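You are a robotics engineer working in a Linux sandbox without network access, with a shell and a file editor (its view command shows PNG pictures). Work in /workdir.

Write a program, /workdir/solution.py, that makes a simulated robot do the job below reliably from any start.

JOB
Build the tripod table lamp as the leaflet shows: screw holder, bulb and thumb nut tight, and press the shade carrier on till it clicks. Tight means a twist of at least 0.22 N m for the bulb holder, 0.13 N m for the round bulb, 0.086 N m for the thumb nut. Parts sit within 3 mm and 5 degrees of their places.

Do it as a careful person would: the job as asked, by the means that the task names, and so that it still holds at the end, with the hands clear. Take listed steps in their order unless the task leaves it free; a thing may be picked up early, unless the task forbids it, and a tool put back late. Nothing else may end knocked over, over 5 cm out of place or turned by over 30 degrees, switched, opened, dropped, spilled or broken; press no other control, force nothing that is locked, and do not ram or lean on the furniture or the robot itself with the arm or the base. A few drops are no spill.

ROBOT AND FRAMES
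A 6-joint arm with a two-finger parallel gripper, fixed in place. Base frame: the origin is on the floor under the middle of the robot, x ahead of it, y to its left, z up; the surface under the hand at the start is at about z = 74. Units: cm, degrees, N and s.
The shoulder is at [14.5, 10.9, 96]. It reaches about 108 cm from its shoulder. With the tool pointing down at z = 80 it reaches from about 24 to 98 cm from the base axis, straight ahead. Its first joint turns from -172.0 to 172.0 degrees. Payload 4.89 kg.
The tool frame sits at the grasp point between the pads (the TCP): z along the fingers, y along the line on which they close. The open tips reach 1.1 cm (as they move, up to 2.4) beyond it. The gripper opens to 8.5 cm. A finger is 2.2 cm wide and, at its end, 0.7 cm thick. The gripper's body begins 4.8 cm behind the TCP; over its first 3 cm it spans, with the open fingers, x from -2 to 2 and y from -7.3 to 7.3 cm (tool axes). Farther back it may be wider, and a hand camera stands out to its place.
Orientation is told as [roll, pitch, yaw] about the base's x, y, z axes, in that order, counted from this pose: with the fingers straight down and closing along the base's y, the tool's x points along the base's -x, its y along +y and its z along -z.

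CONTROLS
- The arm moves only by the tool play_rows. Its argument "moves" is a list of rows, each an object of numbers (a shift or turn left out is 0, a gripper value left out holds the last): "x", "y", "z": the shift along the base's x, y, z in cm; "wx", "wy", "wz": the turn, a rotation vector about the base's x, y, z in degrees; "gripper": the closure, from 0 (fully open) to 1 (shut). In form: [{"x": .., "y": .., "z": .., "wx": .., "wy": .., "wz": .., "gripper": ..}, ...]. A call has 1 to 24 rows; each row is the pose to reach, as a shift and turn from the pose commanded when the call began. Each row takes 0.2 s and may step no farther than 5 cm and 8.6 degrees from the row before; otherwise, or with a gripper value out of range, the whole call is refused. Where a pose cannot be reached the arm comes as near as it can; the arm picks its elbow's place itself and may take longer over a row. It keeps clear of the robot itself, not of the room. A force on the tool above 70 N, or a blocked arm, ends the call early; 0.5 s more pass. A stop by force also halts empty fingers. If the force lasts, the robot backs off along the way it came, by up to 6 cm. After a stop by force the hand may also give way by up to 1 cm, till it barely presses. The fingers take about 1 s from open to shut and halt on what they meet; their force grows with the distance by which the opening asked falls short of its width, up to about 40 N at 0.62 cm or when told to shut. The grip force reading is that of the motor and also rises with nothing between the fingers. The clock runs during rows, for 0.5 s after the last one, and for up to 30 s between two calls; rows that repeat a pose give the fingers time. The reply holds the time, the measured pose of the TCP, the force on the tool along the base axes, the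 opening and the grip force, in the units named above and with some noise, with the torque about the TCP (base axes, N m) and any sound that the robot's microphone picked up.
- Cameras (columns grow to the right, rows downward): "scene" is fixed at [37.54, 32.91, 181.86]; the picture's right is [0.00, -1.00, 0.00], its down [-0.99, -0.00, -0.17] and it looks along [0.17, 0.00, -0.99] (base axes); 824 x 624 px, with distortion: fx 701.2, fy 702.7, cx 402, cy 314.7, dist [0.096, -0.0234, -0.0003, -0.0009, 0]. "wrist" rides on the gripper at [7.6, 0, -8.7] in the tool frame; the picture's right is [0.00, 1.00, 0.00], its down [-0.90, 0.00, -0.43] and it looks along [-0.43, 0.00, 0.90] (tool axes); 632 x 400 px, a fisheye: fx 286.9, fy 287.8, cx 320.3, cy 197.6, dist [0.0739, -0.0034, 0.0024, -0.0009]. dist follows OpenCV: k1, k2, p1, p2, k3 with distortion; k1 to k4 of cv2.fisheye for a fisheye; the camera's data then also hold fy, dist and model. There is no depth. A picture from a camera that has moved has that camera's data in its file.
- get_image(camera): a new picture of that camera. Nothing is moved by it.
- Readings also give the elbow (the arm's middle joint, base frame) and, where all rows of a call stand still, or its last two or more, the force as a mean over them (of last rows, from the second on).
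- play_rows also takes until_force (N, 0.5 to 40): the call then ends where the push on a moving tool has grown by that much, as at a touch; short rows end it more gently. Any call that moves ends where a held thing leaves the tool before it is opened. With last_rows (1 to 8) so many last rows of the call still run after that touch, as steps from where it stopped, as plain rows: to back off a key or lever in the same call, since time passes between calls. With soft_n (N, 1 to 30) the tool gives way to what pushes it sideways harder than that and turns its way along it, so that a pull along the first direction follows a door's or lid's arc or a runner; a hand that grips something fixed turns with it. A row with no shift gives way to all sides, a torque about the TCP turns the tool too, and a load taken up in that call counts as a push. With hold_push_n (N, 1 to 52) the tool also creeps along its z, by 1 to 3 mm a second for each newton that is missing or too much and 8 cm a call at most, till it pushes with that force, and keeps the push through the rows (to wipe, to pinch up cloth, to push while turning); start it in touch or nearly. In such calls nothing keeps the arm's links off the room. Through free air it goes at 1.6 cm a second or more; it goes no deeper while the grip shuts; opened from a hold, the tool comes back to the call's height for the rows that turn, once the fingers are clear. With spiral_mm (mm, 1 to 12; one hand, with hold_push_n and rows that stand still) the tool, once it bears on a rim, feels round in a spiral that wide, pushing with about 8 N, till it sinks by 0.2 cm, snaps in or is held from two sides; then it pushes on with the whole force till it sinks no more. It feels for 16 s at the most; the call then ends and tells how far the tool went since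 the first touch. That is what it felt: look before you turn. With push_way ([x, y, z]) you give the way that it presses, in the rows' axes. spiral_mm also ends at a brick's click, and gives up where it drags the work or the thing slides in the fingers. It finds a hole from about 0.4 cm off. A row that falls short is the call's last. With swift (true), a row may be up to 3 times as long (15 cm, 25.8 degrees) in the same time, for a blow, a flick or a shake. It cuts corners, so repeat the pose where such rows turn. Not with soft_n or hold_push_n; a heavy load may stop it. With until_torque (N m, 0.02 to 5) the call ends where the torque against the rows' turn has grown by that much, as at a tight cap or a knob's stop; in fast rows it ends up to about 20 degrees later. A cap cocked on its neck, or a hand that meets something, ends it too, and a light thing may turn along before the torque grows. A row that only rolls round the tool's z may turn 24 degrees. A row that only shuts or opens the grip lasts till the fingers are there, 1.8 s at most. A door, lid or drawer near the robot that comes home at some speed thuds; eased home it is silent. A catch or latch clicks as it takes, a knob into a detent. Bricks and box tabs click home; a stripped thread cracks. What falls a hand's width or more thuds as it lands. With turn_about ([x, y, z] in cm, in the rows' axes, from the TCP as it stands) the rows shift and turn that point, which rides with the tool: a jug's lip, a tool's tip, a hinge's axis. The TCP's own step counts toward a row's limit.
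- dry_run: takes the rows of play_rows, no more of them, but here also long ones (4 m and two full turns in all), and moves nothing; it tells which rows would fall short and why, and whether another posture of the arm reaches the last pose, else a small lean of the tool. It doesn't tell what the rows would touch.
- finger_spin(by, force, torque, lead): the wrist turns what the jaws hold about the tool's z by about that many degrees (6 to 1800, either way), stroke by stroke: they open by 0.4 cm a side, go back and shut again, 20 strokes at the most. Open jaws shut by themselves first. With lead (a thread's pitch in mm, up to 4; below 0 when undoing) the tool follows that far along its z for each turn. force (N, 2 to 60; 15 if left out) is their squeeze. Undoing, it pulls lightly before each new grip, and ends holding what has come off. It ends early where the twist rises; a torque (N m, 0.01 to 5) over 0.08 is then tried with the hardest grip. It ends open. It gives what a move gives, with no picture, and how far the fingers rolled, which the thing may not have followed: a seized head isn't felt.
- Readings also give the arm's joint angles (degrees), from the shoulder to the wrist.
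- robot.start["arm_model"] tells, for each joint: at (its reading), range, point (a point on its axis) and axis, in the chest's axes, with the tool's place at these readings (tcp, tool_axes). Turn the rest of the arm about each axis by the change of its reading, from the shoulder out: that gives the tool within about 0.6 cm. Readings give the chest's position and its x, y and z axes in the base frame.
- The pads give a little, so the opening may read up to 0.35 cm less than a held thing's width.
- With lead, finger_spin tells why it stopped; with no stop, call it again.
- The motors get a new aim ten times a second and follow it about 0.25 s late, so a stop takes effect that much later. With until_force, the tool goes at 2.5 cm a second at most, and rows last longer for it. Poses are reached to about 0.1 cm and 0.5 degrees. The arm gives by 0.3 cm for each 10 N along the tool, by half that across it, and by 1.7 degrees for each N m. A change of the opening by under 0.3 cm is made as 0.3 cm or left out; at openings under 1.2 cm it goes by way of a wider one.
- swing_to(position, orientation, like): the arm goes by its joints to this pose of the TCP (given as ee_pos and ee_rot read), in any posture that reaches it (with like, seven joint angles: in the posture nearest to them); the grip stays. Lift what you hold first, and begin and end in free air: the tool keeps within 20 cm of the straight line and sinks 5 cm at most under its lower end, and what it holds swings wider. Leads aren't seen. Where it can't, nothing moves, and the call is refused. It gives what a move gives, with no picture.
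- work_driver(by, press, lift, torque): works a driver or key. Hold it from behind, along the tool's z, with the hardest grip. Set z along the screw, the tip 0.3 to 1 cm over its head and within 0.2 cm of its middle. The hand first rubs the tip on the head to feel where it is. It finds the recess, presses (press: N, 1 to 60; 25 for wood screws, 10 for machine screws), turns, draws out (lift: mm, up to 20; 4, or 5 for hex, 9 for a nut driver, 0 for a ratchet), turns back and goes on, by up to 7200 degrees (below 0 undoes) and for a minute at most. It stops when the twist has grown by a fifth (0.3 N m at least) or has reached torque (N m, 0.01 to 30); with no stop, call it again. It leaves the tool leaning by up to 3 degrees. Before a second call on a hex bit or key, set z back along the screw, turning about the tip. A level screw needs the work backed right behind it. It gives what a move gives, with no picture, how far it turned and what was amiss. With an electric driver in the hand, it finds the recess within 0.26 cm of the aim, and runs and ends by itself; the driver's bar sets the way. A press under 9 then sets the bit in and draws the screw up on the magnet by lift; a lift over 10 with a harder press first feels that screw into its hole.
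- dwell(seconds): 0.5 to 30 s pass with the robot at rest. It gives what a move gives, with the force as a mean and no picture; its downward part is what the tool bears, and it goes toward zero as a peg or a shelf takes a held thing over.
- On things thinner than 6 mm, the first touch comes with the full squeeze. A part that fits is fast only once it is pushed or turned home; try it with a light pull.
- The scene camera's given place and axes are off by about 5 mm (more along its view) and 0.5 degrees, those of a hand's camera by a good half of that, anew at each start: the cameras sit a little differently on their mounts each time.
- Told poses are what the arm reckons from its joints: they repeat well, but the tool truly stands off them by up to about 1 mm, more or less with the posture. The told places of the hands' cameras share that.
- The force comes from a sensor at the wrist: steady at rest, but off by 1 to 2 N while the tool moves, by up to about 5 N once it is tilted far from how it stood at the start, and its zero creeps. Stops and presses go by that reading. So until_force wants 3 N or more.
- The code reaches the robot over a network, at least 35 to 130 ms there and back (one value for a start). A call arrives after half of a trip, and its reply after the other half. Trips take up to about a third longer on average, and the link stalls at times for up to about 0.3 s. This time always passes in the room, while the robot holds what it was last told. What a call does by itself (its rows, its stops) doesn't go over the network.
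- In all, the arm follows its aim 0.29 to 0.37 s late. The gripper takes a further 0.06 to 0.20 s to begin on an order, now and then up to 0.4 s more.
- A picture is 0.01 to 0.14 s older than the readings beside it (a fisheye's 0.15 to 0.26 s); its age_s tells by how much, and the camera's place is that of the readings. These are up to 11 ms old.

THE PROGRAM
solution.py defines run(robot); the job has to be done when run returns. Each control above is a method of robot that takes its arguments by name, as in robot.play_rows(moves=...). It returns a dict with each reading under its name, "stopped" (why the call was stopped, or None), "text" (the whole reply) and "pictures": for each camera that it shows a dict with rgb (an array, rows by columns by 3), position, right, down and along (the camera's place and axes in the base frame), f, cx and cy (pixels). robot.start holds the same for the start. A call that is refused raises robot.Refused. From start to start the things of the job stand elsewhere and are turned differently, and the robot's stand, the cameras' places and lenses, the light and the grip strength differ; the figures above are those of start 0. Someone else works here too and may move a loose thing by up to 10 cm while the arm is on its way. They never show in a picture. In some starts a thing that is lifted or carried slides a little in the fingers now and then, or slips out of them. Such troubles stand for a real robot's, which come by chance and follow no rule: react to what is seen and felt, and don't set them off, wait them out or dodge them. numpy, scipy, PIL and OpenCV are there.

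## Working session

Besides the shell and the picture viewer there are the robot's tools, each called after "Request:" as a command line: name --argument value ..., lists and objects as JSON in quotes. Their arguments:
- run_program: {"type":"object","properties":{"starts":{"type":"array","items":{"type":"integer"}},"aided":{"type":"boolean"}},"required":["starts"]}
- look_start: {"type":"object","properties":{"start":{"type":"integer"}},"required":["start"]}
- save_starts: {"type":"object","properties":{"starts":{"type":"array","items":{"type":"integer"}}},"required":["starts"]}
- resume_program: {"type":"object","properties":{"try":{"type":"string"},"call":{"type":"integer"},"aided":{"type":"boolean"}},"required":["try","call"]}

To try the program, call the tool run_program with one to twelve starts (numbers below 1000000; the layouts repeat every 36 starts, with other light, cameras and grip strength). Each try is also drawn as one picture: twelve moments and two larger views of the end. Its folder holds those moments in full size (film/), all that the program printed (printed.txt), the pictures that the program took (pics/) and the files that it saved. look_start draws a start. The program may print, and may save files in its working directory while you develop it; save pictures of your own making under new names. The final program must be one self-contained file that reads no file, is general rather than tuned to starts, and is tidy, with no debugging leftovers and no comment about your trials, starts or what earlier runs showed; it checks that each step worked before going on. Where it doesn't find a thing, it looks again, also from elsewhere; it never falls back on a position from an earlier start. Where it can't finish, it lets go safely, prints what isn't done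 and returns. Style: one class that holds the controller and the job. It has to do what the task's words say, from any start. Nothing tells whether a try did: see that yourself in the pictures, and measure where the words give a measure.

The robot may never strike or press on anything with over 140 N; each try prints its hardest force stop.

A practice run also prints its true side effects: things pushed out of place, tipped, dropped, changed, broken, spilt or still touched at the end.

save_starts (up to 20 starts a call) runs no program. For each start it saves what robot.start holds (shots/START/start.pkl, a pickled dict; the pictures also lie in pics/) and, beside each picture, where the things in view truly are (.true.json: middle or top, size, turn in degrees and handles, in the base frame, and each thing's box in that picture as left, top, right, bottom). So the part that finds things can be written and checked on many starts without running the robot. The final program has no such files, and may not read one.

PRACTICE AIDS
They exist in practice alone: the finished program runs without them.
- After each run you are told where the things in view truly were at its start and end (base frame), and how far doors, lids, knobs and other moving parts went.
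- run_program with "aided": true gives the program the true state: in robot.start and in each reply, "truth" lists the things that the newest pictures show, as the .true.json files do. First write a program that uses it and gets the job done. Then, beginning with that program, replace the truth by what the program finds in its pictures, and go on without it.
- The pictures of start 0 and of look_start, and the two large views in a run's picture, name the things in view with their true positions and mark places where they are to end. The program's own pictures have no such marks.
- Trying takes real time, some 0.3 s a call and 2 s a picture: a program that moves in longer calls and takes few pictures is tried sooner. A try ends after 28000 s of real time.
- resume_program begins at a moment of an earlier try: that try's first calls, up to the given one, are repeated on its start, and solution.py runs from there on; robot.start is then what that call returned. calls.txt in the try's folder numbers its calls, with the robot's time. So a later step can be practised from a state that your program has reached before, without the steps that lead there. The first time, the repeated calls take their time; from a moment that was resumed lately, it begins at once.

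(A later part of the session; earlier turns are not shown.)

```bash
cd /workdir && cat src/d_arm.py src/e_grasps.py
```

```text
# ---------------------------------------------------------------- arm and clearance

ELBOW_LIMIT, SELF_MARGIN = -6.5, 3.0


def arm_layout(start):
    """Link lengths and joint ranges, read from the arm's own description."""
    model = start["arm_model"]
    point = np.array(model["point"]) + start["chest position"]
    tcp = np.array(model["tcp"]) + start["chest position"]
    side = heading(model["at"][0] + 90)
    flat = point - np.outer((point - point[0]) @ side, side)
    return dict(
        base=point[0],
        upper=np.linalg.norm(flat[3] - flat[1]),
        fore=np.linalg.norm(flat[4] - flat[3]),
        link=np.linalg.norm(flat[6] - flat[5] + np.array(model["axis"][6]) * ((flat[5] - flat[6]) @ model["axis"][6])),
        hand=(tcp - point[5]) @ model["axis"][6],
        offset=(point[5] - point[0]) @ side,
        limits=np.delete(np.array(model["range"]), 2, axis=0))


def arm_chain(arm, q):
    """Tool pose at these joint angles, and the corner points of the arm."""
    out, side = heading(q[0]), heading(q[0] + 90)
    a, b, c, d = np.radians([q[1], q[1] + q[2], q[1] + q[2] - q[3], q[4]])
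    elbow = arm["base"] + arm["upper"] * (np.sin(a) * out + np.cos(a) * Z)
    first = elbow + arm["fore"] * (np.sin(b) * out + np.cos(b) * Z)
    link = np.cos(c) * out - np.sin(c) * Z
    second = first + arm["offset"] * side
    third = second + arm["link"] * link
    z = np.cos(d) * side - np.sin(d) * (np.sin(c) * out + np.cos(c) * Z)
    x = turn(z, q[5]) @ -link
    tool = frame(np.column_stack([x, np.cross(z, x), z]), third + arm["hand"] * z)
    return tool, (elbow, first, second, third)


def arm_joints(arm, tool):
    """Joint angles for a tool pose, elbow up and well within all limits, or None."""
    z = tool[:3, 2]
    third = tool[:3, 3] - arm["hand"] * z - arm["base"]
    radius = np.hypot(*third[:2])
    if radius < 1.7 * arm["offset"]:
        return None
    q1 = bearing(third) - np.degrees(np.arcsin(arm["offset"] / radius))
    out, side = heading(q1), heading(q1 + 90)
    pitch = np.arctan2(-z @ out, -z[2])
    link = np.cos(pitch) * out - np.sin(pitch) * Z
    first = third - arm["link"] * link
    reach, rise, a, b = first @ out, first[2], arm["upper"], arm["fore"]
    bend = (reach ** 2 + rise ** 2 - a * a - b * b) / (2 * a * b)
    if not np.cos(np.radians(160)) < bend < np.cos(np.radians(14)):
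        return None
    q3 = np.arccos(bend)
    q2 = np.arctan2(reach, rise) - np.arctan2(b * np.sin(q3), a + b * bend)
    q6 = np.arctan2(np.cross(-link, tool[:3, 0]) @ z, -link @ tool[:3, 0])
    q = np.r_[q1, np.degrees([q2, q3, q2 + q3 - pitch, np.arccos(np.clip(z @ side, -1, 1)), q6])]
    inside = np.all(q > arm["limits"][:, 0] + 3) and np.all(q < arm["limits"][:, 1] - 3)
    return q if inside and 15 < q[4] < 143 else None


def finger_reach(gap):
    """How far the finger tips stand beyond the TCP at this opening."""
    return 1.1 + 5.75 * (np.sqrt(1 - ((gap / 2 - 0.57) / 5.75) ** 2) - 0.765)


def beads(a, b, radius, step=None):
    """A row of spheres (x, y, z, radius) that covers a capsule."""
    n = int(np.ceil(np.linalg.norm(np.subtract(b, a)) / (step or radius))) + 1
    return np.c_[np.linspace(a, b, n), np.full(n, radius)]


@functools.lru_cache(maxsize=None)
def hand_spheres(gap):
    """Spheres that fill the hand, in the tool frame."""
    tip, half = finger_reach(gap), gap / 2
    swing = np.radians(40) - np.arcsin((half - 0.57) / 5.75)
    crank = (3.06 + 3.15 * np.cos(swing) + 0.38 * np.sin(swing), -8.35 + 3.15 * np.sin(swing) - 0.38 * np.cos(swing))
    knuckle, hinge = (half + 2.55, tip - 5.1), (half + 0.75, tip - 4.45)
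    links = [((half + 0.38, tip - 0.33), (half + 0.38, tip - 3.75), 0.38, (-0.77, 0, 0.77)),
             ((half + 0.75, tip - 3.5), knuckle, 0.55, (-0.55, 0.55)),
             (knuckle, crank, 0.6, (-0.8, 0.8)),
             (crank, (3.06, -8.35), 0.7, (0,)),
             (hinge, (1.32, -7.75), 0.6, (-1.35, 0, 1.35))]
    rows = [beads((x, s * a[0], a[1]), (x, s * b[0], b[1]), radius, 0.7)
            for a, b, radius, offsets in links for x in offsets for s in (-1, 1)]
    rows += [beads((0, -1.8, -7.0), (0, 1.8, -7.0), 2.1), beads((0, 0, -10.5), (0, 0, -20), 4.1, 2),
             beads((3, 0, -12), (6.5, 0, -10.7), 1.0), beads((8.2, 0, -10), (8.2, 0, -10), 2.3)]
    rows += [beads((x, y, -8.6), (x, y, -11.2), 1.2) for x in (-4.2, -5.5) for y in (-0.7, 0.7)]
    return np.vstack(rows)


def robot_spheres(arm, q, gap, load=None):
    """Spheres that fill the arm, the hand and its load; None where the robot would meet itself."""
    tool, (elbow, first, second, third) = arm_chain(arm, q)
    side = second - first
    if min(elbow[1], elbow[1] + side[1]) < ELBOW_LIMIT:
        return None
    hand = hand_spheres(round(gap, 1))
    hand = hand if load is None else np.vstack([hand, load])
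    hand = np.c_[apply(tool, hand[:, :3]), hand[:, 3]]
    links = np.vstack([beads(arm["base"] + side, elbow + side, 6.0), beads(elbow, first, 5.0)])
    if (cdist(hand[:, :3], links[:, :3]) - links[:, 3] - hand[:, 3:]).min() < SELF_MARGIN:
        return None
    return np.vstack([hand, links[4:], beads(first - 0.15 * side, second, 5.0, 3),
                      beads(second - 0.2 * (third - second), third, 4.7, 3),
                      beads(third - 2 * tool[:3, 2], third + 4 * tool[:3, 2], 4.7, 3)])


def straight(start, end, step):
    """Poses along a straight line, no more than `step` cm and 7 degrees apart."""
    way = difference(start, end)
    n = int(max(np.linalg.norm(way[:3]) / step, np.linalg.norm(way[3:]) / 7)) + 1
    return [moved(start, way * (i + 1) / n) for i in range(n)]


def joint_steps(a, b):
    """Joint angles from a to b in steps that move the tool by less than a row may."""
    n = int(abs(b - a) @ [1.7, 1.5, 1.1, 0.6, 0.6, 0.4] / 4) + 1
    return np.linspace(a, b, n + 1)[1:]


def thinned(start, poses):
    """Leaves out the poses that a row of at most 4 cm and 7.5 degrees can pass over."""
    kept = [start]
    for pose, following in zip(poses, poses[1:]):
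        way = difference(kept[-1], following)
        if np.linalg.norm(way[:3]) > 4 or np.linalg.norm(way[3:]) > 7.5:
            kept.append(pose)
    return kept[1:] + poses[-1:]


def backed(tool, distance):
    return shifted(tool, -distance * tool[:3, 2])


def leaning(azimuth, tilt, roll=0):
    """Orientation of a tool that points down, leant towards an azimuth, then rolled."""
    return turn(Z, azimuth) @ turn(Y, -tilt) @ turn(Z, roll) @ TOOL_DOWN


# ---------------------------------------------------------------- grasps and seats

# Round parts: width between the pads, and how low on the part the finger tips go.
ROUND_GRIPS = {"foot": (0.98, 14.6), "hub": (5.7, 0.35), "holder": (4.46, 1.2), "bulb": (3.85, GLOBE_HEIGHT - 1.2),
               "shade": (2.36, 9.82), "nut": (2.66, 0.55)}

# For each part: what it goes onto, its height there when set down, how far it enters,
# the heights above that at which to look, and how much farther it is then screwed or pressed.
SEATS = {"leg": ("foot", SOCKET_FLOOR + LEG_HALF, 1.3, (3.0,), 0),
         "hub": ("foot", 13.0, 3.2, (5.5,), 0),
         "holder": ("hub", 2.4, 0.8, (3.5,), 0.4),
         "bulb": ("holder", 2.85, 0.7, (3.0,), 0.8),
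         "carrier": ("holder", 1.3, 2.25, (9.0, 3.2), 0.9),
         "shade": ("carrier", SADDLE_TOP - BOSS_BOTTOM, 2.24, (13.0, 4.5), 0),
         "nut": ("carrier", STUD_TOP - 0.27, 0.27, (3.0,), 0.53)}
STAND_SEAT = ("stand", STAND_FLOOR, 1.6, (3.5,), 0)

# Screwed parts: the thread's pitch in mm, and the twist in N m to which they are tightened.
THREADS = {"holder": (1.5, 0.33), "bulb": (2.6, 0.2), "nut": (0.85, 0.14)}


def grasp(rot, tip, width, cost=0.0):
    """A hold on a part: the tool's pose in the part's frame, with the finger tips' middle at `tip`."""
    return dict(pose=frame(rot, tip - rot[:, 2] * finger_reach(width)), width=width, opening=width + 1.8, cost=cost)


def tool_axes(z, y):
    return np.column_stack([np.cross(y, z), y, z])


def round_grasps(kind, tilts):
    width, low = ROUND_GRIPS[kind]
    for tilt, azimuth in itertools.product(tilts, range(0, 360, 20)):
        rot = leaning(azimuth, tilt)
        inset = 1.1 - min(abs(tilt) / 40, 0.5)
        corner = Z * low - np.sign(tilt or 1) * inset * heading(azimuth)
        yield grasp(rot, corner - np.sign(tilt or 1) * 1.1 * rot[:, 0], width, abs(tilt) / 40)


def leg_grasps(leg, final):
    """Holds on a lying leg's slanted middle; the final ones lean so that it can be stood up."""
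    up = Y * np.sign(leg["pose"][2, 1])
    choices = ((50, 1.0, 0), (56, 1.5, 0.15), (60, 2.0, 0.3))
    if not final:
        choices = [(slope, 1.1 if slope < 90 else -1.1, abs(slope - 90) / 40) for slope in (89, 75, 60, 45, 105, 120)]
    for end, (slope, offset, cost) in itertools.product((1, -1), choices):
        along = end * unit([LEG_OFFSET, 0, -LEG_KINK])
        z = np.cos(np.radians(slope)) * along - np.sin(np.radians(slope)) * up
        rot = tool_axes(z, np.cross(along, up) * -1)
        rot = rot if rot[:, 0] @ along > 0 else tool_axes(z, -rot[:, 1])
        corner = along * (offset if final else -offset) - 0.5 * up
        yield grasp(rot, corner + np.sign(90 - slope) * 1.1 * rot[:, 0], 2 * LEG_WIDTH, cost)


def lying_bulb_grasps(bulb, final):
    """Holds on the globe; the final ones lean towards the cap, so that the bulb can be stood up."""
    up = bulb["pose"][2, :3]
    across = unit(np.cross(up, Z))
    pitches = (28, 18, 38) if final else range(-50, 51, 10)
    for pitch, yaw, roll, flip in itertools.product(pitches, (0, 15, -15), (0,) if final else (0, 12, -12, 22, -22), (1, -1)):
        y = turn(up, yaw) @ across
        spin = turn(np.cross(y, up), roll)
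        rot = spin @ tool_axes(turn(y, -pitch) @ -up, flip * y)
        past = 1.1 - abs(roll) / 35 - max(abs(pitch) - 30, 0) / 80
        cost = abs(pitch - 28 * final) / 50 + abs(yaw) / 40 + abs(roll) / 20 + 0.3 * final * (rot[2, 0] > 0)
        yield grasp(rot, Z * GLOBE_HEIGHT + past * rot[:, 2], ROUND_GRIPS["bulb"][0], cost)


def carrier_grasps(carrier, final):
    """Holds across both wires, or across the ring where the wires lie one above the other."""
    up = carrier["pose"][2, :3]
    holds = [(X * side, 4.5, 5.66, 0) for side in (1, -1)]
    if up[2] > 0.9:
        holds = [(X * side, 6.0, 5.66, 0) for side in (1, -1)]
    elif abs(up[0]) > 0.45:
        holds = [(unit(np.cross(up, Z)) * side, 0.9, 5.36, 0.5) for side in (1, -1)]
    slopes = (75, 65, 85, 55, 45) if final else range(45, 150, 10)
    for (y, height, width, cost), slope, flip in itertools.product(holds, slopes, (1, -1)):
        rot = tool_axes(turn(y, slope) @ -Z, flip * y)
        cost += abs(slope - (75 if final else 100)) / 60 + 0.4 * final * (rot[2, 0] > 0)
        yield grasp(rot, Z * height + rot[:, 2], width, cost)


def grasps(thing, final):
    """Holds by which a part can be fitted (final), or just carried to a better place."""
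    kind = thing["kind"]
    if kind == "leg":
        return list(leg_grasps(thing, final))
    if kind == "carrier":
        return list(carrier_grasps(thing, final))
    if kind == "bulb" and lies(thing):
        return list(lying_bulb_grasps(thing, final))
    if not final:
        return list(round_grasps(kind, (0, 12, 24, 34, -24, -36, -48)))
    return list(round_grasps(kind, {"shade": (0, 8, 16, 24), "hub": (0, 10, 20)}.get(kind, (0,))))


def seat_poses(kind, seat, taken=()):
    """Poses that a part may take on its base, in the base's frame."""
    if kind != "leg":
        return [frame(turn(Z, yaw), Z * seat[1]) for yaw in range(0, 360, 20)]
    upright = [frame(turn(Z, a), heading(a) * (SOCKET_RADIUS - LEG_OFFSET) + Z * seat[1]) for a in (0, 120, 240)]
    return [pose @ frame(turn(Y, flip)) for pose in upright for flip in (0, 180)
            if all(np.linalg.norm(pose[:3, 3] - spot) > 2 for spot in taken)]


def search_offsets(step):
    """Sideways offsets at which to feel for a hole, nearest first."""
    rings = ((step, 6, 0), (1.73 * step, 6, 30), (2 * step, 6, 0))
    return [0 * Z] + [heading(first + 360 * i / n) * radius for radius, n, first in rings for i in range(n)]
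```

```bash
cd /workdir && sed -n 1,360p src/f_job.py
```

```text
# ---------------------------------------------------------------- the controller and the job

TABLE_LEVEL = 74.0
KIT = {"foot": 1, "shade": 1, "leg": 3, "hub": 1, "holder": 1, "stand": 1, "bulb": 1, "carrier": 1, "nut": 1}
STACK = ("hub", "holder", "bulb", "carrier", "shade", "nut")
ROW_KEYS = ("x", "y", "z", "wx", "wy", "wz")
AMPLE = 1.5


class LampBuilder:
    """Drives the arm and builds the lamp. A step that fails raises RuntimeError and is tried again."""

    def __init__(self, robot):
        self.robot = robot
        self.arm = arm_layout(robot.start)
        self.level = TABLE_LEVEL
        self.mount, self.calibrated, self.colour = frame(), False, None
        self.field = self.table = None
        self.things, self.built, self.fastened = [], [], []
        self.held = self.hold = None
        self.surveys = 0
        self.read(robot.start)

    # ------------------------------------------------------------ moving

    def read(self, reply):
        self.reply = reply
        self.tool = frame(Rotation.from_euler("xyz", reply["ee_rot"], degrees=True).as_matrix() @ TOOL_DOWN, reply["ee_pos"])
        self.joints = np.delete(reply["joint angles"], 2)
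        self.gap = reply["finger_gap"]
        if self.held:
            self.held["pose"] = self.tool @ inverse(self.hold["pose"])

    def check_hold(self):
        if self.held and self.gap < self.hold["gap"] - 0.25:
            kind, self.held = self.held["kind"], None
            raise RuntimeError(f"the {kind} slipped out of the fingers")

    def follow(self, poses, **options):
        """Plays tool poses in turn. Returns False if a touch that was asked for ended the move."""
        for first in range(0, len(poses), 23):
            batch = poses[first:first + 23]
            rows = [dict(zip(ROW_KEYS, map(float, difference(self.tool, pose)))) for pose in batch]
            self.read(self.robot.play_rows(moves=rows + rows[-1:], **options))
            self.check_hold()
            if self.reply["stopped"] and options:
                return False
            miss = difference(self.tool, batch[-1])
            if self.reply["stopped"] or np.linalg.norm(miss[:3]) > 1.2 or np.linalg.norm(miss[3:]) > 4:
                raise RuntimeError(f"a move ended short ({self.reply['stopped'] or 'out of reach'})")
        return True

    def line(self, goal, step=2.0, **options):
        return self.follow(straight(self.tool, goal, step), **options)

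    def settle(self, goal):
        """Goes to a near pose and corrects what is left over."""
        for _ in range(3):
            self.line(goal, 1.0)
            miss = difference(self.tool, goal)
            if np.linalg.norm(miss[:3]) < 0.04 and np.linalg.norm(miss[3:]) < 0.35:
                break

    def set_gap(self, gap):
        self.read(self.robot.play_rows(moves=[dict(gripper=float(np.clip(1 - gap / 8.5, 0, 1)))] * 2))

    def pause(self):
        self.read(self.robot.dwell(seconds=0.5))
        self.check_hold()

    def go(self, goal):
        path = self.route(goal)
        if path is None:
            raise RuntimeError("no free way for the arm")
        self.follow(path)

    # ------------------------------------------------------------ planning

    def all(self, kind):
        return [thing for thing in self.things if thing["kind"] == kind]

    def one(self, kind):
        """A part of this kind, a loose one if there is any."""
        found = sorted(self.all(kind), key=lambda thing: (self.is_built(thing), thing is not self.held))
        if not found:
            raise RuntimeError(f"the {kind} wasn't found")
        return found[0]

    def is_built(self, thing):
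        return any(thing is other for other in self.built)

    def others(self, *left_out):
        return [thing for thing in self.things if not any(thing is other for other in left_out)]

    def clearance(self, spheres, things):
        """Least distance of spheres from the room's obstacles and from these parts."""
        points, radii = spheres[:, :3], spheres[:, 3]
        least = 3.0
        if self.field is not None:
            cells = (points - [*AREA[0], self.level]).T
            least = min(least, (ndimage.map_coordinates(self.field, cells, order=1, mode="nearest") - radii).min())
        for thing in things:
            least = min(least, (part_distance(thing, points, radii + least) - radii).min())
        return least

    def room_at(self, joints, gap, things, load=None, floor=0.1):
        """Clearance of the whole arm; below zero also if it comes nearer to the table than `floor`."""
        spheres = None if joints is None else robot_spheres(self.arm, joints, gap, load)
        if spheres is None or (spheres[:, 2] - spheres[:, 3]).min() < self.level + floor:
            return -np.inf
        return self.clearance(spheres, things)

    def room(self, stations, things):
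        """Least clearance over tool poses, each with its opening."""
        joints = [arm_joints(self.arm, tool) for tool, _ in stations]
        least = -np.inf if any(q is None for q in joints) else np.inf
        for q, (_, gap) in zip(joints, stations):
            if least > 0:
                least = min(least, self.room_at(q, gap, things))
        return least

    def load(self):
        return placed_spheres(part(self.held["kind"], inverse(self.hold["pose"]))) if self.held else None

    def raised(self, tool, height):
        """Joint angles for a tool pose lifted to a height, drawn in or out as far as needed."""
        outward = heading(bearing(tool[:3, 3] - self.arm["base"]))
        for shift in (0, -4, 4, -8, 8, -14, -20):
            joints = arm_joints(self.arm, shifted(tool, outward * shift + Z * max(self.level + height - tool[2, 3], 0)))
            if joints is not None and robot_spheres(self.arm, joints, self.gap) is not None:
                return joints
        return None

    def route(self, goal):
        """Tool poses that lead to a goal over everything in the way, or None."""
        target = arm_joints(self.arm, goal)
        if target is None:
            return None
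        things, load = self.others(self.held), self.load()
        ends = [(tool[:3, 3], self.room_at(q, self.gap, things, load, -1))
                for tool, q in ((self.tool, self.joints), (goal, target))]

        @functools.lru_cache(maxsize=None)
        def spare(a, b):
            """Clearance to spare between two sets of joint angles; near a tight end less is asked."""
            least = np.inf
            for q in joint_steps(np.array(a), np.array(b)):
                spot = arm_chain(self.arm, q)[0][:3, 3]
                asked = min(AMPLE, *(room + 0.12 * np.linalg.norm(spot - end) for end, room in ends))
                least = min(least, self.room_at(q, self.gap, things, load, -0.4) - max(asked, -3))
                if least < -1:
                    break
            return least

        routes = [[]] if np.linalg.norm((goal - self.tool)[:2, 3]) < 6 else []
        heights = (10, 16, 22, 28, 34, 41) if self.held else (21, 27, 34, 40)
        routes += [[self.raised(self.tool, h), self.raised(goal, h)] for h in heights]
        middle = bearing(self.tool[:3, 3] + goal[:3, 3] - 2 * self.arm["base"])
        routes += [[self.raised(self.tool, h), self.raised(self.lookout(middle, radius, 0), h + 6), self.raised(goal, h)]
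                   for radius in (48, 62) for h in heights]
        for allowance, vias in itertools.product((0.2, 0.9), routes):
            if all(q is not None for q in vias):
                stops = [tuple(q) for q in (self.joints, *vias, target)]
                if all(spare(a, b) > -allowance for a, b in zip(stops, stops[1:])):
                    steps = [q for a, b in zip(stops, stops[1:]) for q in joint_steps(np.array(a), np.array(b))]
                    return thinned(self.tool, [arm_chain(self.arm, q)[0] for q in steps[:-1]] + [goal])
        return None

    def pick_room(self, thing, hold, things):
        tool = thing["pose"] @ hold["pose"]
        room = self.room([(tool, hold["opening"]), (tool, hold["width"]), (backed(tool, 3), hold["opening"]),
                          (backed(tool, 6), hold["opening"]), (shifted(tool, 4 * Z), hold["width"])], things)
        for gap in (hold["opening"], hold["width"] + 0.7) if room > 0 else ():
            hand = hand_spheres(round(gap, 1))
            if (shape_distance(SHAPES[thing["kind"]], apply(hold["pose"], hand[:, :3])) - hand[:, 3]).min() < 0.05:
                return -np.inf
        return room

    def place_room(self, goal, hold, lift, things):
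        tool, loose = goal @ hold["pose"], hold["width"] + 0.8
        return self.room([(tool, loose), (shifted(tool, lift * Z), hold["width"]), (backed(tool, 3), loose),
                          (backed(tool, 7), loose)], things)

    def plan(self, thing, holds, goals=(), lift=0, things=None, least=0.15):
        """The best pair of a hold and one of the goals, as (hold, goal's index), or None."""
        things = [other for other in (self.things if things is None else things) if other is not thing]

        def strain(tool):
            joints = arm_joints(self.arm, tool)
            return np.inf if joints is None else (joints[5] / 250) ** 2 + max(30 - joints[2], 0) / 30

        @functools.lru_cache(maxsize=None)
        def pick_room(i):
            return AMPLE if thing is self.held else self.pick_room(thing, holds[i], things)

        options = []
        for i, hold in enumerate(holds):
            cost = hold["cost"] + strain(thing["pose"] @ hold["pose"])
            if cost < np.inf:
                options += [(cost + strain(goal @ hold["pose"]), i, j) for j, goal in enumerate(goals)] or [(cost, i, None)]
        best, choice = -np.inf, None
        for cost, i, j in sorted(options, key=lambda option: option[0]):
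            if 2 * AMPLE - cost <= best:
                break
            room = min(AMPLE, pick_room(i))
            if room > least and room + AMPLE - cost > best:
                there = AMPLE if j is None else min(AMPLE, self.place_room(goals[j], holds[i], lift, things))
                if there > least and room + there - cost > best:
                    best, choice = room + there - cost, (holds[i], j)
        return choice

    # ------------------------------------------------------------ looking

    def look(self):
        self.pause()
        view = make_view(self.robot.get_image(camera="wrist")["pictures"]["wrist"], self.tool, self.gap)
        aim(view, self.mount, 0.1 if self.calibrated else 0.8)
        if self.colour is not None:
            develop(view, self.colour)
        return view

    def lookout(self, azimuth, radius, roll, height=36):
        """A tool pose from which the camera overlooks the table."""
        return frame(leaning(azimuth, 6, roll), self.arm["base"] * [1, 1, 0] + heading(azimuth) * radius + Z * (self.level + height))

    def tour(self, poses):
        """Pictures from those of the poses that the arm can safely reach."""
        views = []
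        for pose in poses:
            clear = self.room_at(arm_joints(self.arm, pose), self.gap, self.others(self.held), self.load()) > AMPLE
            path = self.route(pose) if clear else None
            if path:
                self.follow(path)
                if not self.held and self.gap < 8 and self.room_at(self.joints, 8.5, self.things) > AMPLE:
                    self.set_gap(8.5)
                views.append(self.look())
                if self.held:
                    blot(views[-1], views[-1]["mask"], placed_spheres(self.held))
        return views

    def chart(self, views):
        heights, self.table = obstacle_heights(views, self.others(self.held), self.level, self.arm["base"])
        self.field = ndimage.distance_transform_edt(heights[..., None] <= np.arange(50)) - 0.6

    def survey(self):
        """Looks over the table from near the robot and from farther out, finds the parts and charts the rest."""
        shift = (0, 6, -5, 3)[self.surveys % 4]
        self.surveys += 1
        views = self.tour([self.lookout(azimuth - abs(shift), 46, 4 * shift) for azimuth in (70, 45, 20, -5)])
        if self.colour is None and views:
            self.colour = table_colour(views, self.level)
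            for view in views:
                develop(view, self.colour)
            self.chart(views)
        views += self.tour([self.lookout(azimuth + shift, 62 + shift, 80 * (-1) ** i, 34 + 4 * bool(self.built))
                            for i, azimuth in enumerate(range(-10, 101, 12))])
        if len(views) < 3:
            raise RuntimeError("too few places to look from")
        if not self.calibrated:
            self.find_camera(views)
            self.chart(views)
            views += self.calibrate(views)
        self.find_parts(views)
        self.chart(views)

    def find_camera(self, views):
        """A first correction of the camera's mount from how the foot shows; finds the tall parts with it."""
        results = []
        for foot in proposals("foot", colour_slices(views, self.level), self.level, 4):
            for view in views:
                aim(view, self.mount, 0.8)
            near = best_views(foot, views, 10)
            if len(near) > 2:
                face_sockets(foot, near)
                change = adjust([(foot, near, *resting_slack(foot))], (1.5, 1.2, 0.8, 0.5, 0.3, 0.2), (), MOUNT_SLACK)
                results.append((score(foot, near), change, foot))
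        merit, change, foot = max(results, key=lambda result: result[0], default=(0, None, None))
        if merit < SEEN:
            raise RuntimeError("the foot wasn't found")
        self.mount = self.mount @ change
        for view in views:
            aim(view, self.mount, 0.4)
        self.things = [foot] + detect("shade", 1, views, colour_slices(views, self.level), self.level, [foot])

    def calibrate(self, views):
        """Corrects the camera's mount from close views of the foot, and returns those."""
        foot = self.one("foot")
        spot, azimuth = foot["pose"][:3, 3] + 4 * Z, bearing(foot["pose"][:3, 3] - self.arm["base"])
        close = []
        for roll, tilt, side in ((-100, 15, 0), (-60, 30, -35), (0, 25, 0), (0, -8, 0), (60, 30, 35), (100, 15, 0), (155, 50, 0)):
            rot = leaning(azimuth + side, tilt, roll)
            poses = [frame(rot, spot - rot @ (CAMERA_PLACE + unit([-0.25, 0, 0.97]) * far)) for far in (22, 26, 30, 35)]
            close += self.tour([pose for pose in poses if self.room([(pose, self.gap)], self.things) > 2.5][:1])
        fit = (foot, close + best_views(foot, views, 6), *resting_slack(foot, level=0.06))
        change = adjust([fit], (0.6, 0.4, 0.3, 0.2, 0.15, 0.12), self.things, MOUNT_SLACK)
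        shares = [agreement(foot, view, self.things) for view in close]
        if len(close) < 3 or any(share < SEEN and count > 30 for share, count in shares):
            raise RuntimeError("the foot isn't where it was seen")
        self.mount, self.calibrated = self.mount @ change, True
        for view in views + close:
            aim(view, self.mount)
        return close

    def find_parts(self, views):
        """Checks the known parts against new views and searches for those that are missing."""
        loose = [thing for thing in self.others(self.held, *self.built) if thing["kind"] != "foot"]
        slices = functools.lru_cache(maxsize=None)(lambda: colour_slices(views, self.level))
        for foot in self.all("foot"):
            if not self.refit(foot, best_views(foot, views, 5)):
                found = detect("foot", 1, views, slices(), self.level, [])
                if not found:
                    raise RuntimeError("the foot wasn't found again")
                change = wrap(bearing(found[0]["pose"][:3, 0]) - bearing(foot["pose"][:3, 0]), 120)
                self.shift_lamp(frame(turn(Z, change) @ foot["pose"][:3, :3], found[0]["pose"][:3, 3]))
        gone = [thing for thing in loose if not self.rests(thing) or not self.refit(thing, best_views(thing, views, 5))]
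        self.things = self.others(*gone)
        for kind, count in KIT.items():
            if len(self.all(kind)) < count:
                self.things += detect(kind, count - len(self.all(kind)), views, slices(), self.level, self.others(self.held))

    def rests(self, thing):
        return (placed_spheres(thing)[:, 2].min() - self.level) < 1.0

    def shift_lamp(self, pose):
        """Gives the foot a new pose, and all that is built on it too."""
        foot = self.one("foot")
        change = pose @ inverse(foot["pose"])
        for thing in [foot] + self.built:
            thing["pose"] = change @ thing["pose"]

    def refit(self, thing, views, slack=None):
        """Measures a thing's pose anew; False, with the pose unchanged, if the views don't show it there."""
        trial, others = dict(thing), self.others(thing)
        about, free = resting_slack(trial, 0.5, 0.08 * (thing["kind"] == "foot"))
        adjust([(trial, views, about, free if slack is None else slack)], (0.5, 0.35, 0.25, 0.15, 0.12), others)
        if score(trial, views, others) < SEEN:
            return False
        if thing["kind"] == "foot":
            self.shift_lamp(trial["pose"])
        thing["pose"] = trial["pose"]
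        return True

    def measure_hold(self, view):
        """Measures how the held part sits in the fingers, also if it has slid there."""
        thing, others = self.held, self.others(self.held)
        pads = self.tool @ frame(pos=Z * (finger_reach(self.gap) - 0.8))
        trials = []
        for x, z, tilt in [(0, 0, 0), *itertools.product((0, -0.5, 0.5), (0, 0.5), (0, -8, 8))]:
            trial = part(thing["kind"], pads @ twist((x, 0, z, 0, tilt, 0)) @ inverse(pads) @ thing["pose"])
            slack = (0.4, 0.05, 0.3, 0.5, 6, 0.5) if trials else (0.1, 0.05, 0.06, 0.4, 1, 0.4)
            adjust([(trial, [view], pads, slack)], (0.35, 0.25, 0.15, 0.12), others)
            trials.append((agreement(trial, view, others)[0] + 0.1 * (not trials), trial["pose"]))
            if trials[0][0] > 0.75:
                break
        merit, pose = max(trials, key=lambda trial: trial[0])
        if merit > SEEN:
            thing["pose"], self.hold["pose"] = pose, inverse(pose) @ self.tool

    # ------------------------------------------------------------ handling
```

```bash
cd /workdir && sed -n 360,700p src/f_job.py
```

```text
    def pick(self, thing, hold, lift=4.0):
        """Looks at a part from close by, grips it and lifts it."""
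        if abs(self.gap - hold["opening"]) > 0.3:
            self.set_gap(hold["opening"])
        self.go(backed(thing["pose"] @ hold["pose"], 6))
        if not self.refit(thing, [self.look()]):
            raise RuntimeError(f"the {thing['kind']} isn't where it was")
        tool = thing["pose"] @ hold["pose"]
        self.line(backed(tool, 2.5))
        if not self.line(tool, 0.4, until_force=6):
            self.line(backed(tool, 6))
            raise RuntimeError(f"the fingers met something on the way to the {thing['kind']}")
        self.settle(tool)
        self.set_gap(hold["width"] - 0.5 if thing["kind"] == "bulb" else 0)
        if not -0.4 < self.gap - hold["width"] < 0.3:
            self.let_go(hold["opening"])
            raise RuntimeError(f"the fingers missed the {thing['kind']}")
        offset = (inverse(self.tool) @ tool)[:3, 3] * [1, 0, 1]
        self.held, self.hold = thing, dict(hold, pose=hold["pose"] @ frame(pos=-offset), gap=self.gap, rest=thing["pose"])
        self.line(shifted(self.tool, lift * Z), 1.0)

    def let_go(self, gap, back=6.0):
        self.held = None
        self.set_gap(gap)
        self.line(backed(self.tool, back), 1.0)

    def set_down(self, goal):
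        """Puts the held part on the table."""
        thing = self.held
        self.go(shifted(goal @ self.hold["pose"], 4 * Z))
        self.measure_hold(self.look())
        tool = goal @ self.hold["pose"]
        self.line(shifted(tool, 0.8 * Z), 1.0)
        self.line(shifted(tool, -0.4 * Z), 0.15, until_force=4)
        self.let_go(self.hold["width"] + 1.2)
        thing["pose"] = goal
        if not self.refit(thing, [self.look()]):
            raise RuntimeError(f"the {thing['kind']} didn't stay where it was put")

    def spots(self, start, radius, things, reach=(40, 78)):
        """Places on the table with so much free room round them, nearest to `start` first."""
        cells = grid(1.0, self.level + 1)[::2, ::2][ndimage.distance_transform_edt(self.table)[::2, ::2] > radius]
        ranges = np.linalg.norm((cells - self.arm["base"])[:, :2], axis=1)
        cells = cells[(ranges > reach[0]) & (ranges < reach[1])].astype(float)
        for thing in things:
            cells = cells[distances_to(thing, cells) > radius + 0.5]
        return cells[np.argsort(np.linalg.norm((cells - start)[:, :2], axis=1))] * [1, 1, 0] + Z * start[2]

    def next_goals(self, thing):
        """Where a part's final hold has to take it, as far as that is settled: a lying bulb goes into its stand."""
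        if thing["kind"] == "bulb" and lies(thing):
            return [self.one("stand")["pose"] @ pose for pose in seat_poses("bulb", STAND_SEAT)], STAND_SEAT[3][0]
        return (), 0

    def relay(self, thing):
        """Moves a part to a place from where it can be taken with a final hold."""
        rest = self.hold["rest"] if thing is self.held else thing["pose"]
        others = self.others(thing)
        holds = [self.hold] if thing is self.held else [
            hold for hold in grasps(thing, False) if self.pick_room(thing, hold, others) > 0.15]
        middle, radius = centre(part(thing["kind"], rest)), max(part_box(thing["kind"])[1][:2 + lies(part("", rest))])
        spots = [middle, *self.spots(middle, radius + 2.5, others)[::2][:150]]
        options = sorted((np.linalg.norm(spot - middle) / 12 + abs(yaw) / 90, i, yaw)
                         for i, spot in enumerate(spots) for yaw in (0, 25, -25, 55, -55, 90, -90, 135, -135, 180))
        for _, i, yaw in options if holds else ():
            moved_part = part(thing["kind"], frame(turn(Z, yaw), spots[i]) @ shifted(rest, -middle))
            if self.clearance(placed_spheres(moved_part), others) > 1.0 and self.plan(
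                    moved_part, grasps(moved_part, True), *self.next_goals(moved_part), others, 0.9):
                choice = self.plan(thing, holds, [moved_part["pose"]], 4)
                if choice:
                    if thing is not self.held:
                        self.pick(thing, choice[0])
                    return self.set_down(moved_part["pose"])
        raise RuntimeError(f"the {thing['kind']} can't be reached")

    def make_ready(self, thing):
        """Sees to it that a part can be taken with a final hold."""
        if thing is self.held:
            return
        if not self.plan(thing, grasps(thing, True), *self.next_goals(thing)):
            self.relay(thing)
        if thing["kind"] == "bulb" and lies(thing):
            self.insert(thing, STAND_SEAT)
            self.release(thing)

    def seat_plan(self, thing, seat, base_pose, things=None, least=0.15):
        """The hold and the pose on its base for a part, or None."""
        taken = [apply(inverse(self.one("foot")["pose"]), leg["pose"][:3, 3]) for leg in self.built]
        poses = seat_poses(thing["kind"], seat, taken)
        holds = [self.hold] if thing is self.held else grasps(thing, True)
        choice = self.plan(thing, holds, [base_pose @ pose for pose in poses], seat[3][0], things, least)
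        return choice and (choice[0], poses[choice[1]])

    def insert(self, thing, seat):
        """Takes a part and sets it into or onto its base; the fingers still hold it afterwards."""
        base, entry = self.one(seat[0]), seat[2]
        choice = self.seat_plan(thing, seat, base["pose"])
        if not choice:
            if thing is self.held:
                self.relay(thing)
            raise RuntimeError(f"there is no room to fit the {thing['kind']}")
        hold, pose = choice
        if thing is not self.held:
            self.pick(thing, hold)
        aside = unit(base["pose"][:3, :3] @ pose[:3, 3] * [1, 1, 0]) * 1.2 if thing["kind"] == "leg" else 0
        self.go(shifted(base["pose"] @ pose @ self.hold["pose"], seat[3][0] * Z + aside))
        for i, lift in enumerate(seat[3]):
            if i:
                self.settle(shifted(base["pose"] @ pose @ self.hold["pose"], seat[3][0] * Z))
                self.line(shifted(base["pose"] @ pose @ self.hold["pose"], lift * Z), 0.4, until_force=5)
            view = self.look()
            self.measure_base(base, view)
            self.measure_hold(view)
        goal = base["pose"] @ pose
        self.line(shifted(goal @ self.hold["pose"], lift * Z))
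        rim = self.probe(goal, 0.5 * X, entry) if entry < 0.5 else entry
        for offset in search_offsets(0.14):
            if self.probe(goal, offset, entry) < rim - 0.6 * entry:
                return
        raise RuntimeError(f"the {thing['kind']} doesn't go on")

    def probe(self, goal, offset, entry):
        """Lowers the held part onto a goal, a little aside, till it touches; returns its height over the goal."""
        tool = shifted(goal @ self.hold["pose"], offset)
        if self.tool[2, 3] < tool[2, 3] + entry + 0.4:
            self.line(shifted(self.tool, Z * (tool[2, 3] + entry + 0.5 - self.tool[2, 3])), 0.5)
        self.settle(shifted(tool, (entry + 0.5) * Z))
        self.line(shifted(self.tool, -(entry + 1.2) * Z), 0.15, until_force=5)
        return self.tool[2, 3] - tool[2, 3]

    def measure_base(self, base, view):
        """Measures where the lamp stands, then the part on it that takes the next one."""
        foot = self.one("foot")
        if base["kind"] != "stand" and agreement(foot, view, self.things)[1] > 40 and not self.refit(foot, [view]):
            raise RuntimeError("the foot isn't where it was")
        if base is not foot:
            slack = (0.15, 0.15, 0.03, 0, 0, 0) if base["kind"] != "carrier" else (0.1, 0.1, 0.03, 0.5, 0.5, 3)
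            if not self.refit(base, [view], slack) and base["kind"] == "stand":
                raise RuntimeError("the stand isn't where it was")

    def release(self, thing):
        """Opens the fingers, backs off and checks that the part has stayed in place."""
        self.let_go(self.hold["width"] + (0.8 if thing["kind"] == "leg" else 1.5))
        if not self.refit(thing, [self.look()], (0.15, 0.15, 0.1, 1.5, 1.5, 2)):
            raise RuntimeError(f"the {thing['kind']} didn't stay in place")

    # ------------------------------------------------------------ the lamp's place

    def lamp_at(self, pose):
        """Copies of the foot and all that is built on it, with the foot at this pose."""
        foot = self.one("foot")
        return [part(thing["kind"], pose @ inverse(foot["pose"]) @ thing["pose"]) for thing in [foot] + self.built]

    def move_foot(self, suits, yaws):
        """Moves and turns the foot, as little as can be, to a pose that `suits` accepts."""
        foot = self.one("foot")
        start, loose = foot["pose"], self.others(foot, *self.built)
        if suits(start):
            return
        options = []
        for spot in [start[:3, 3], *self.spots(start[:3, 3], 9.5, loose, (48, 80))]:
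            way = np.linspace(start[:3, 3], spot, 12)[1:]
            sweep = np.vstack([placed_spheres(foot) + np.r_[step - start[:3, 3], 0] for step in way])
            lift = 1.3 if spot is start[:3, 3] or self.clearance(sweep[sweep[:, 2] < self.level + 2], loose) > 0 else 7.5
            if lift < 2 or self.clearance(sweep + [0, 0, 7, 0], loose) > 0.5:
                cost = np.linalg.norm(spot - start[:3, 3]) / 8 + 3 * (lift > 2)
                options += [(cost + abs(yaw) / 120, lift, frame(turn(Z, yaw) @ start[:3, :3], spot)) for yaw in yaws]
        for _, lift, pose in sorted(options, key=lambda option: option[0]):
            choice = suits(pose) and self.plan(foot, grasps(foot, True), [pose], lift, loose)
            if choice and self.carry_foot(choice[0], pose, lift):
                return
        raise RuntimeError("there is no good place for the lamp")

    def carry_foot(self, hold, pose, lift):
        """Lifts the foot by its rod and sets it down at a pose; False if the wrist can't turn that way."""
        foot = self.one("foot")
        start = foot["pose"]
        joints = [arm_joints(self.arm, shifted(tool, lift * Z)) for tool in straight(start @ hold["pose"], pose @ hold["pose"], 3)]
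        if any(q is None for q in joints) or abs(np.diff(joints, axis=0)).max(initial=0) > 30:
            return False
        try:
            self.pick(foot, hold, lift)
            start, before = self.hold["rest"], [thing["pose"] for thing in self.built]
            try:
                self.line(shifted(pose @ self.hold["pose"], lift * Z), 1.5)
                self.line(pose @ self.hold["pose"], 0.5)
            finally:
                for thing, old in zip(self.built, before):
                    thing["pose"] = pose @ inverse(start) @ old
                foot["pose"] = pose
        finally:
            if self.held is foot:
                self.let_go(hold["opening"])
        if not self.refit(foot, [self.look()]):
            raise RuntimeError("the foot isn't where it was put")
        return True

    def site_suits(self, pose):
        """Whether all remaining parts can be fetched and fitted with the foot at this pose."""
        spot = pose[:3, 3]
        if not 50 < np.linalg.norm((spot - self.arm["base"])[:2]) < 77:
            return False
        if self.clearance(np.array([[*(spot + Z * height), 10.5] for height in (20, 27, 34)]), []) < AMPLE:
            return False
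        lamp = self.lamp_at(pose)
        things = self.others(self.one("foot"), *self.built) + lamp
        for kind in STACK:
            loose = [thing for thing in self.all(kind) if not self.is_built(thing)]
            if loose:
                base = next((thing for thing in lamp if thing["kind"] == SEATS[kind][0]), None)
                choice = base and self.seat_plan(loose[0], SEATS[kind], base["pose"], things)
                if not choice:
                    return False
                lamp.append(part(kind, shifted(base["pose"] @ choice[1], -SEATS[kind][4] * Z)))
                things = [thing for thing in things if thing is not loose[0]] + lamp[-1:]
        return True

    # ------------------------------------------------------------ the steps

    def fit_leg(self):
        legs = [leg for leg in self.all("leg") if not self.is_built(leg)]
        if not legs:
            raise RuntimeError("a leg wasn't found")
        leg = max(legs, key=lambda leg: (leg is self.held, bool(self.plan(leg, grasps(leg, True)))))
        self.make_ready(leg)
        if leg is not self.held:
            loose = self.others(self.one("foot"), *self.built)
            self.move_foot(lambda pose: self.seat_plan(leg, SEATS["leg"], pose, loose + self.lamp_at(pose)),
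                           [0, *(sign * yaw for yaw in range(20, 180, 20) for sign in (1, -1))])
        self.insert(leg, SEATS["leg"])
        self.release(leg)
        self.built.append(leg)

    def choose_site(self):
        for kind in STACK:
            self.make_ready(self.one(kind))
        self.move_foot(self.site_suits, [0])

    def fit(self, kind):
        thing = self.one(kind)
        if not self.is_built(thing):
            self.make_ready(thing)
            self.insert(thing, SEATS[kind])
            if kind not in THREADS:
                self.release(thing)
            self.held = None
            self.built.append(thing)
        if kind in THREADS:
            self.screw(thing)
        elif kind == "carrier":
            self.press(thing)

    def screw(self, thing):
        """Spins a part down its thread, then tightens it to its twist."""
        kind = thing["kind"]
        pitch, tight = THREADS[kind]
        for _ in range(6):
            self.read(self.robot.finger_spin(by=1800, lead=pitch, torque=0.07, force=15))
            if self.reply["stopped"]:
                break
        if "twist" not in (self.reply["stopped"] or ""):
            raise RuntimeError(f"the {kind} doesn't screw on ({self.reply['stopped']})")
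        thing["pose"] = shifted(thing["pose"], -SEATS[kind][4] * Z)
        self.tighten(thing, tight)
        self.let_go(ROUND_GRIPS[kind][0] + 1.5)

    def twist_felt(self):
        readings = []
        for _ in range(2):
            self.pause()
            readings.append(self.reply["ft_torque"][2])
        return np.mean(readings)

    def tighten(self, thing, tight):
        width = ROUND_GRIPS[thing["kind"]][0]
        for _ in range(3):
            self.set_gap(width + 1.0)
            self.line(self.tool @ frame(turn(Z, -40 - self.joints[5])))
            self.set_gap(width - 0.6 if thing["kind"] == "bulb" else 0)
            if abs(self.gap - width) > 0.4:
                break
            idle = self.twist_felt()
            for _ in range(40):
                self.line(self.tool @ frame(turn(Z, 3)))
                if self.reply["ft_torque"][2] - idle > tight and self.twist_felt() - idle > tight:
                    return
        raise RuntimeError(f"the {thing['kind']} doesn't get tight")

    def press(self, carrier):
        """Presses on the carrier's saddle with both finger tips till it clicks."""
        self.set_gap(1.0)
        holds = [grasp(leaning(azimuth, 0), Z * (SADDLE_TOP + 0.3), 1.0) for azimuth in (0, 90, 180, 270)]
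        choice = self.plan(carrier, holds)
        if not choice:
            raise RuntimeError("there is no room to press the carrier")
        tool = frame(turn(Z, bearing(carrier["pose"][:3, 0])), apply(carrier["pose"], Z * SADDLE_TOP)) @ shifted(choice[0]["pose"], -Z * SADDLE_TOP)
        self.go(backed(tool, 5))
        self.line(tool, 0.5, until_force=5)
        idle, clicked = self.reply["wrist_force"][2], False
        while not clicked and self.reply["wrist_force"][2] - idle < 40 and self.tool[2, 3] > tool[2, 3] - 2.5:
            self.line(shifted(self.tool, -0.2 * Z))
            clicked = "snap" in str(self.reply.get("heard"))
        self.line(backed(tool, 5), 1.0)
        if not clicked:
            raise RuntimeError("the carrier doesn't click on")
        holder = self.one("holder")
        carrier["pose"] = frame(turn(Z, bearing(carrier["pose"][:3, 0])), holder["pose"][:3, 3] + 0.4 * Z)

    def attempt(self, step):
        """Runs a step; after a failure it looks over the table again and tries anew."""
        for tries in range(5):
            try:
                if tries and step != self.survey:
                    self.survey()
                step()
                return True
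            except (RuntimeError, self.robot.Refused) as trouble:
                print(f"Trouble: {trouble}.")
        return False

    def withdraw(self):
        """Puts down what the hand holds and lifts it clear of the table."""
        if self.held:
            self.set_down(self.hold["rest"])
        self.go(self.lookout(bearing(self.tool[:3, 3] - self.arm["base"]), 48, 0, 38))

    def build(self):
        steps = [("finding the parts", self.survey), *((f"leg {n}", self.fit_leg) for n in (1, 2, 3)),
                 ("placing the foot", self.choose_site), *((kind, functools.partial(self.fit, kind)) for kind in STACK)]
        while steps and self.attempt(steps[0][1]):
            steps.pop(0)
        try:
            self.withdraw()
        except (RuntimeError, self.robot.Refused) as trouble:
            print(f"Trouble: {trouble}.")
        print("Not done: " + ", ".join(name for name, _ in steps) + "." if steps else "The lamp is built.")


def run(robot):
    LampBuilder(robot).build()
```

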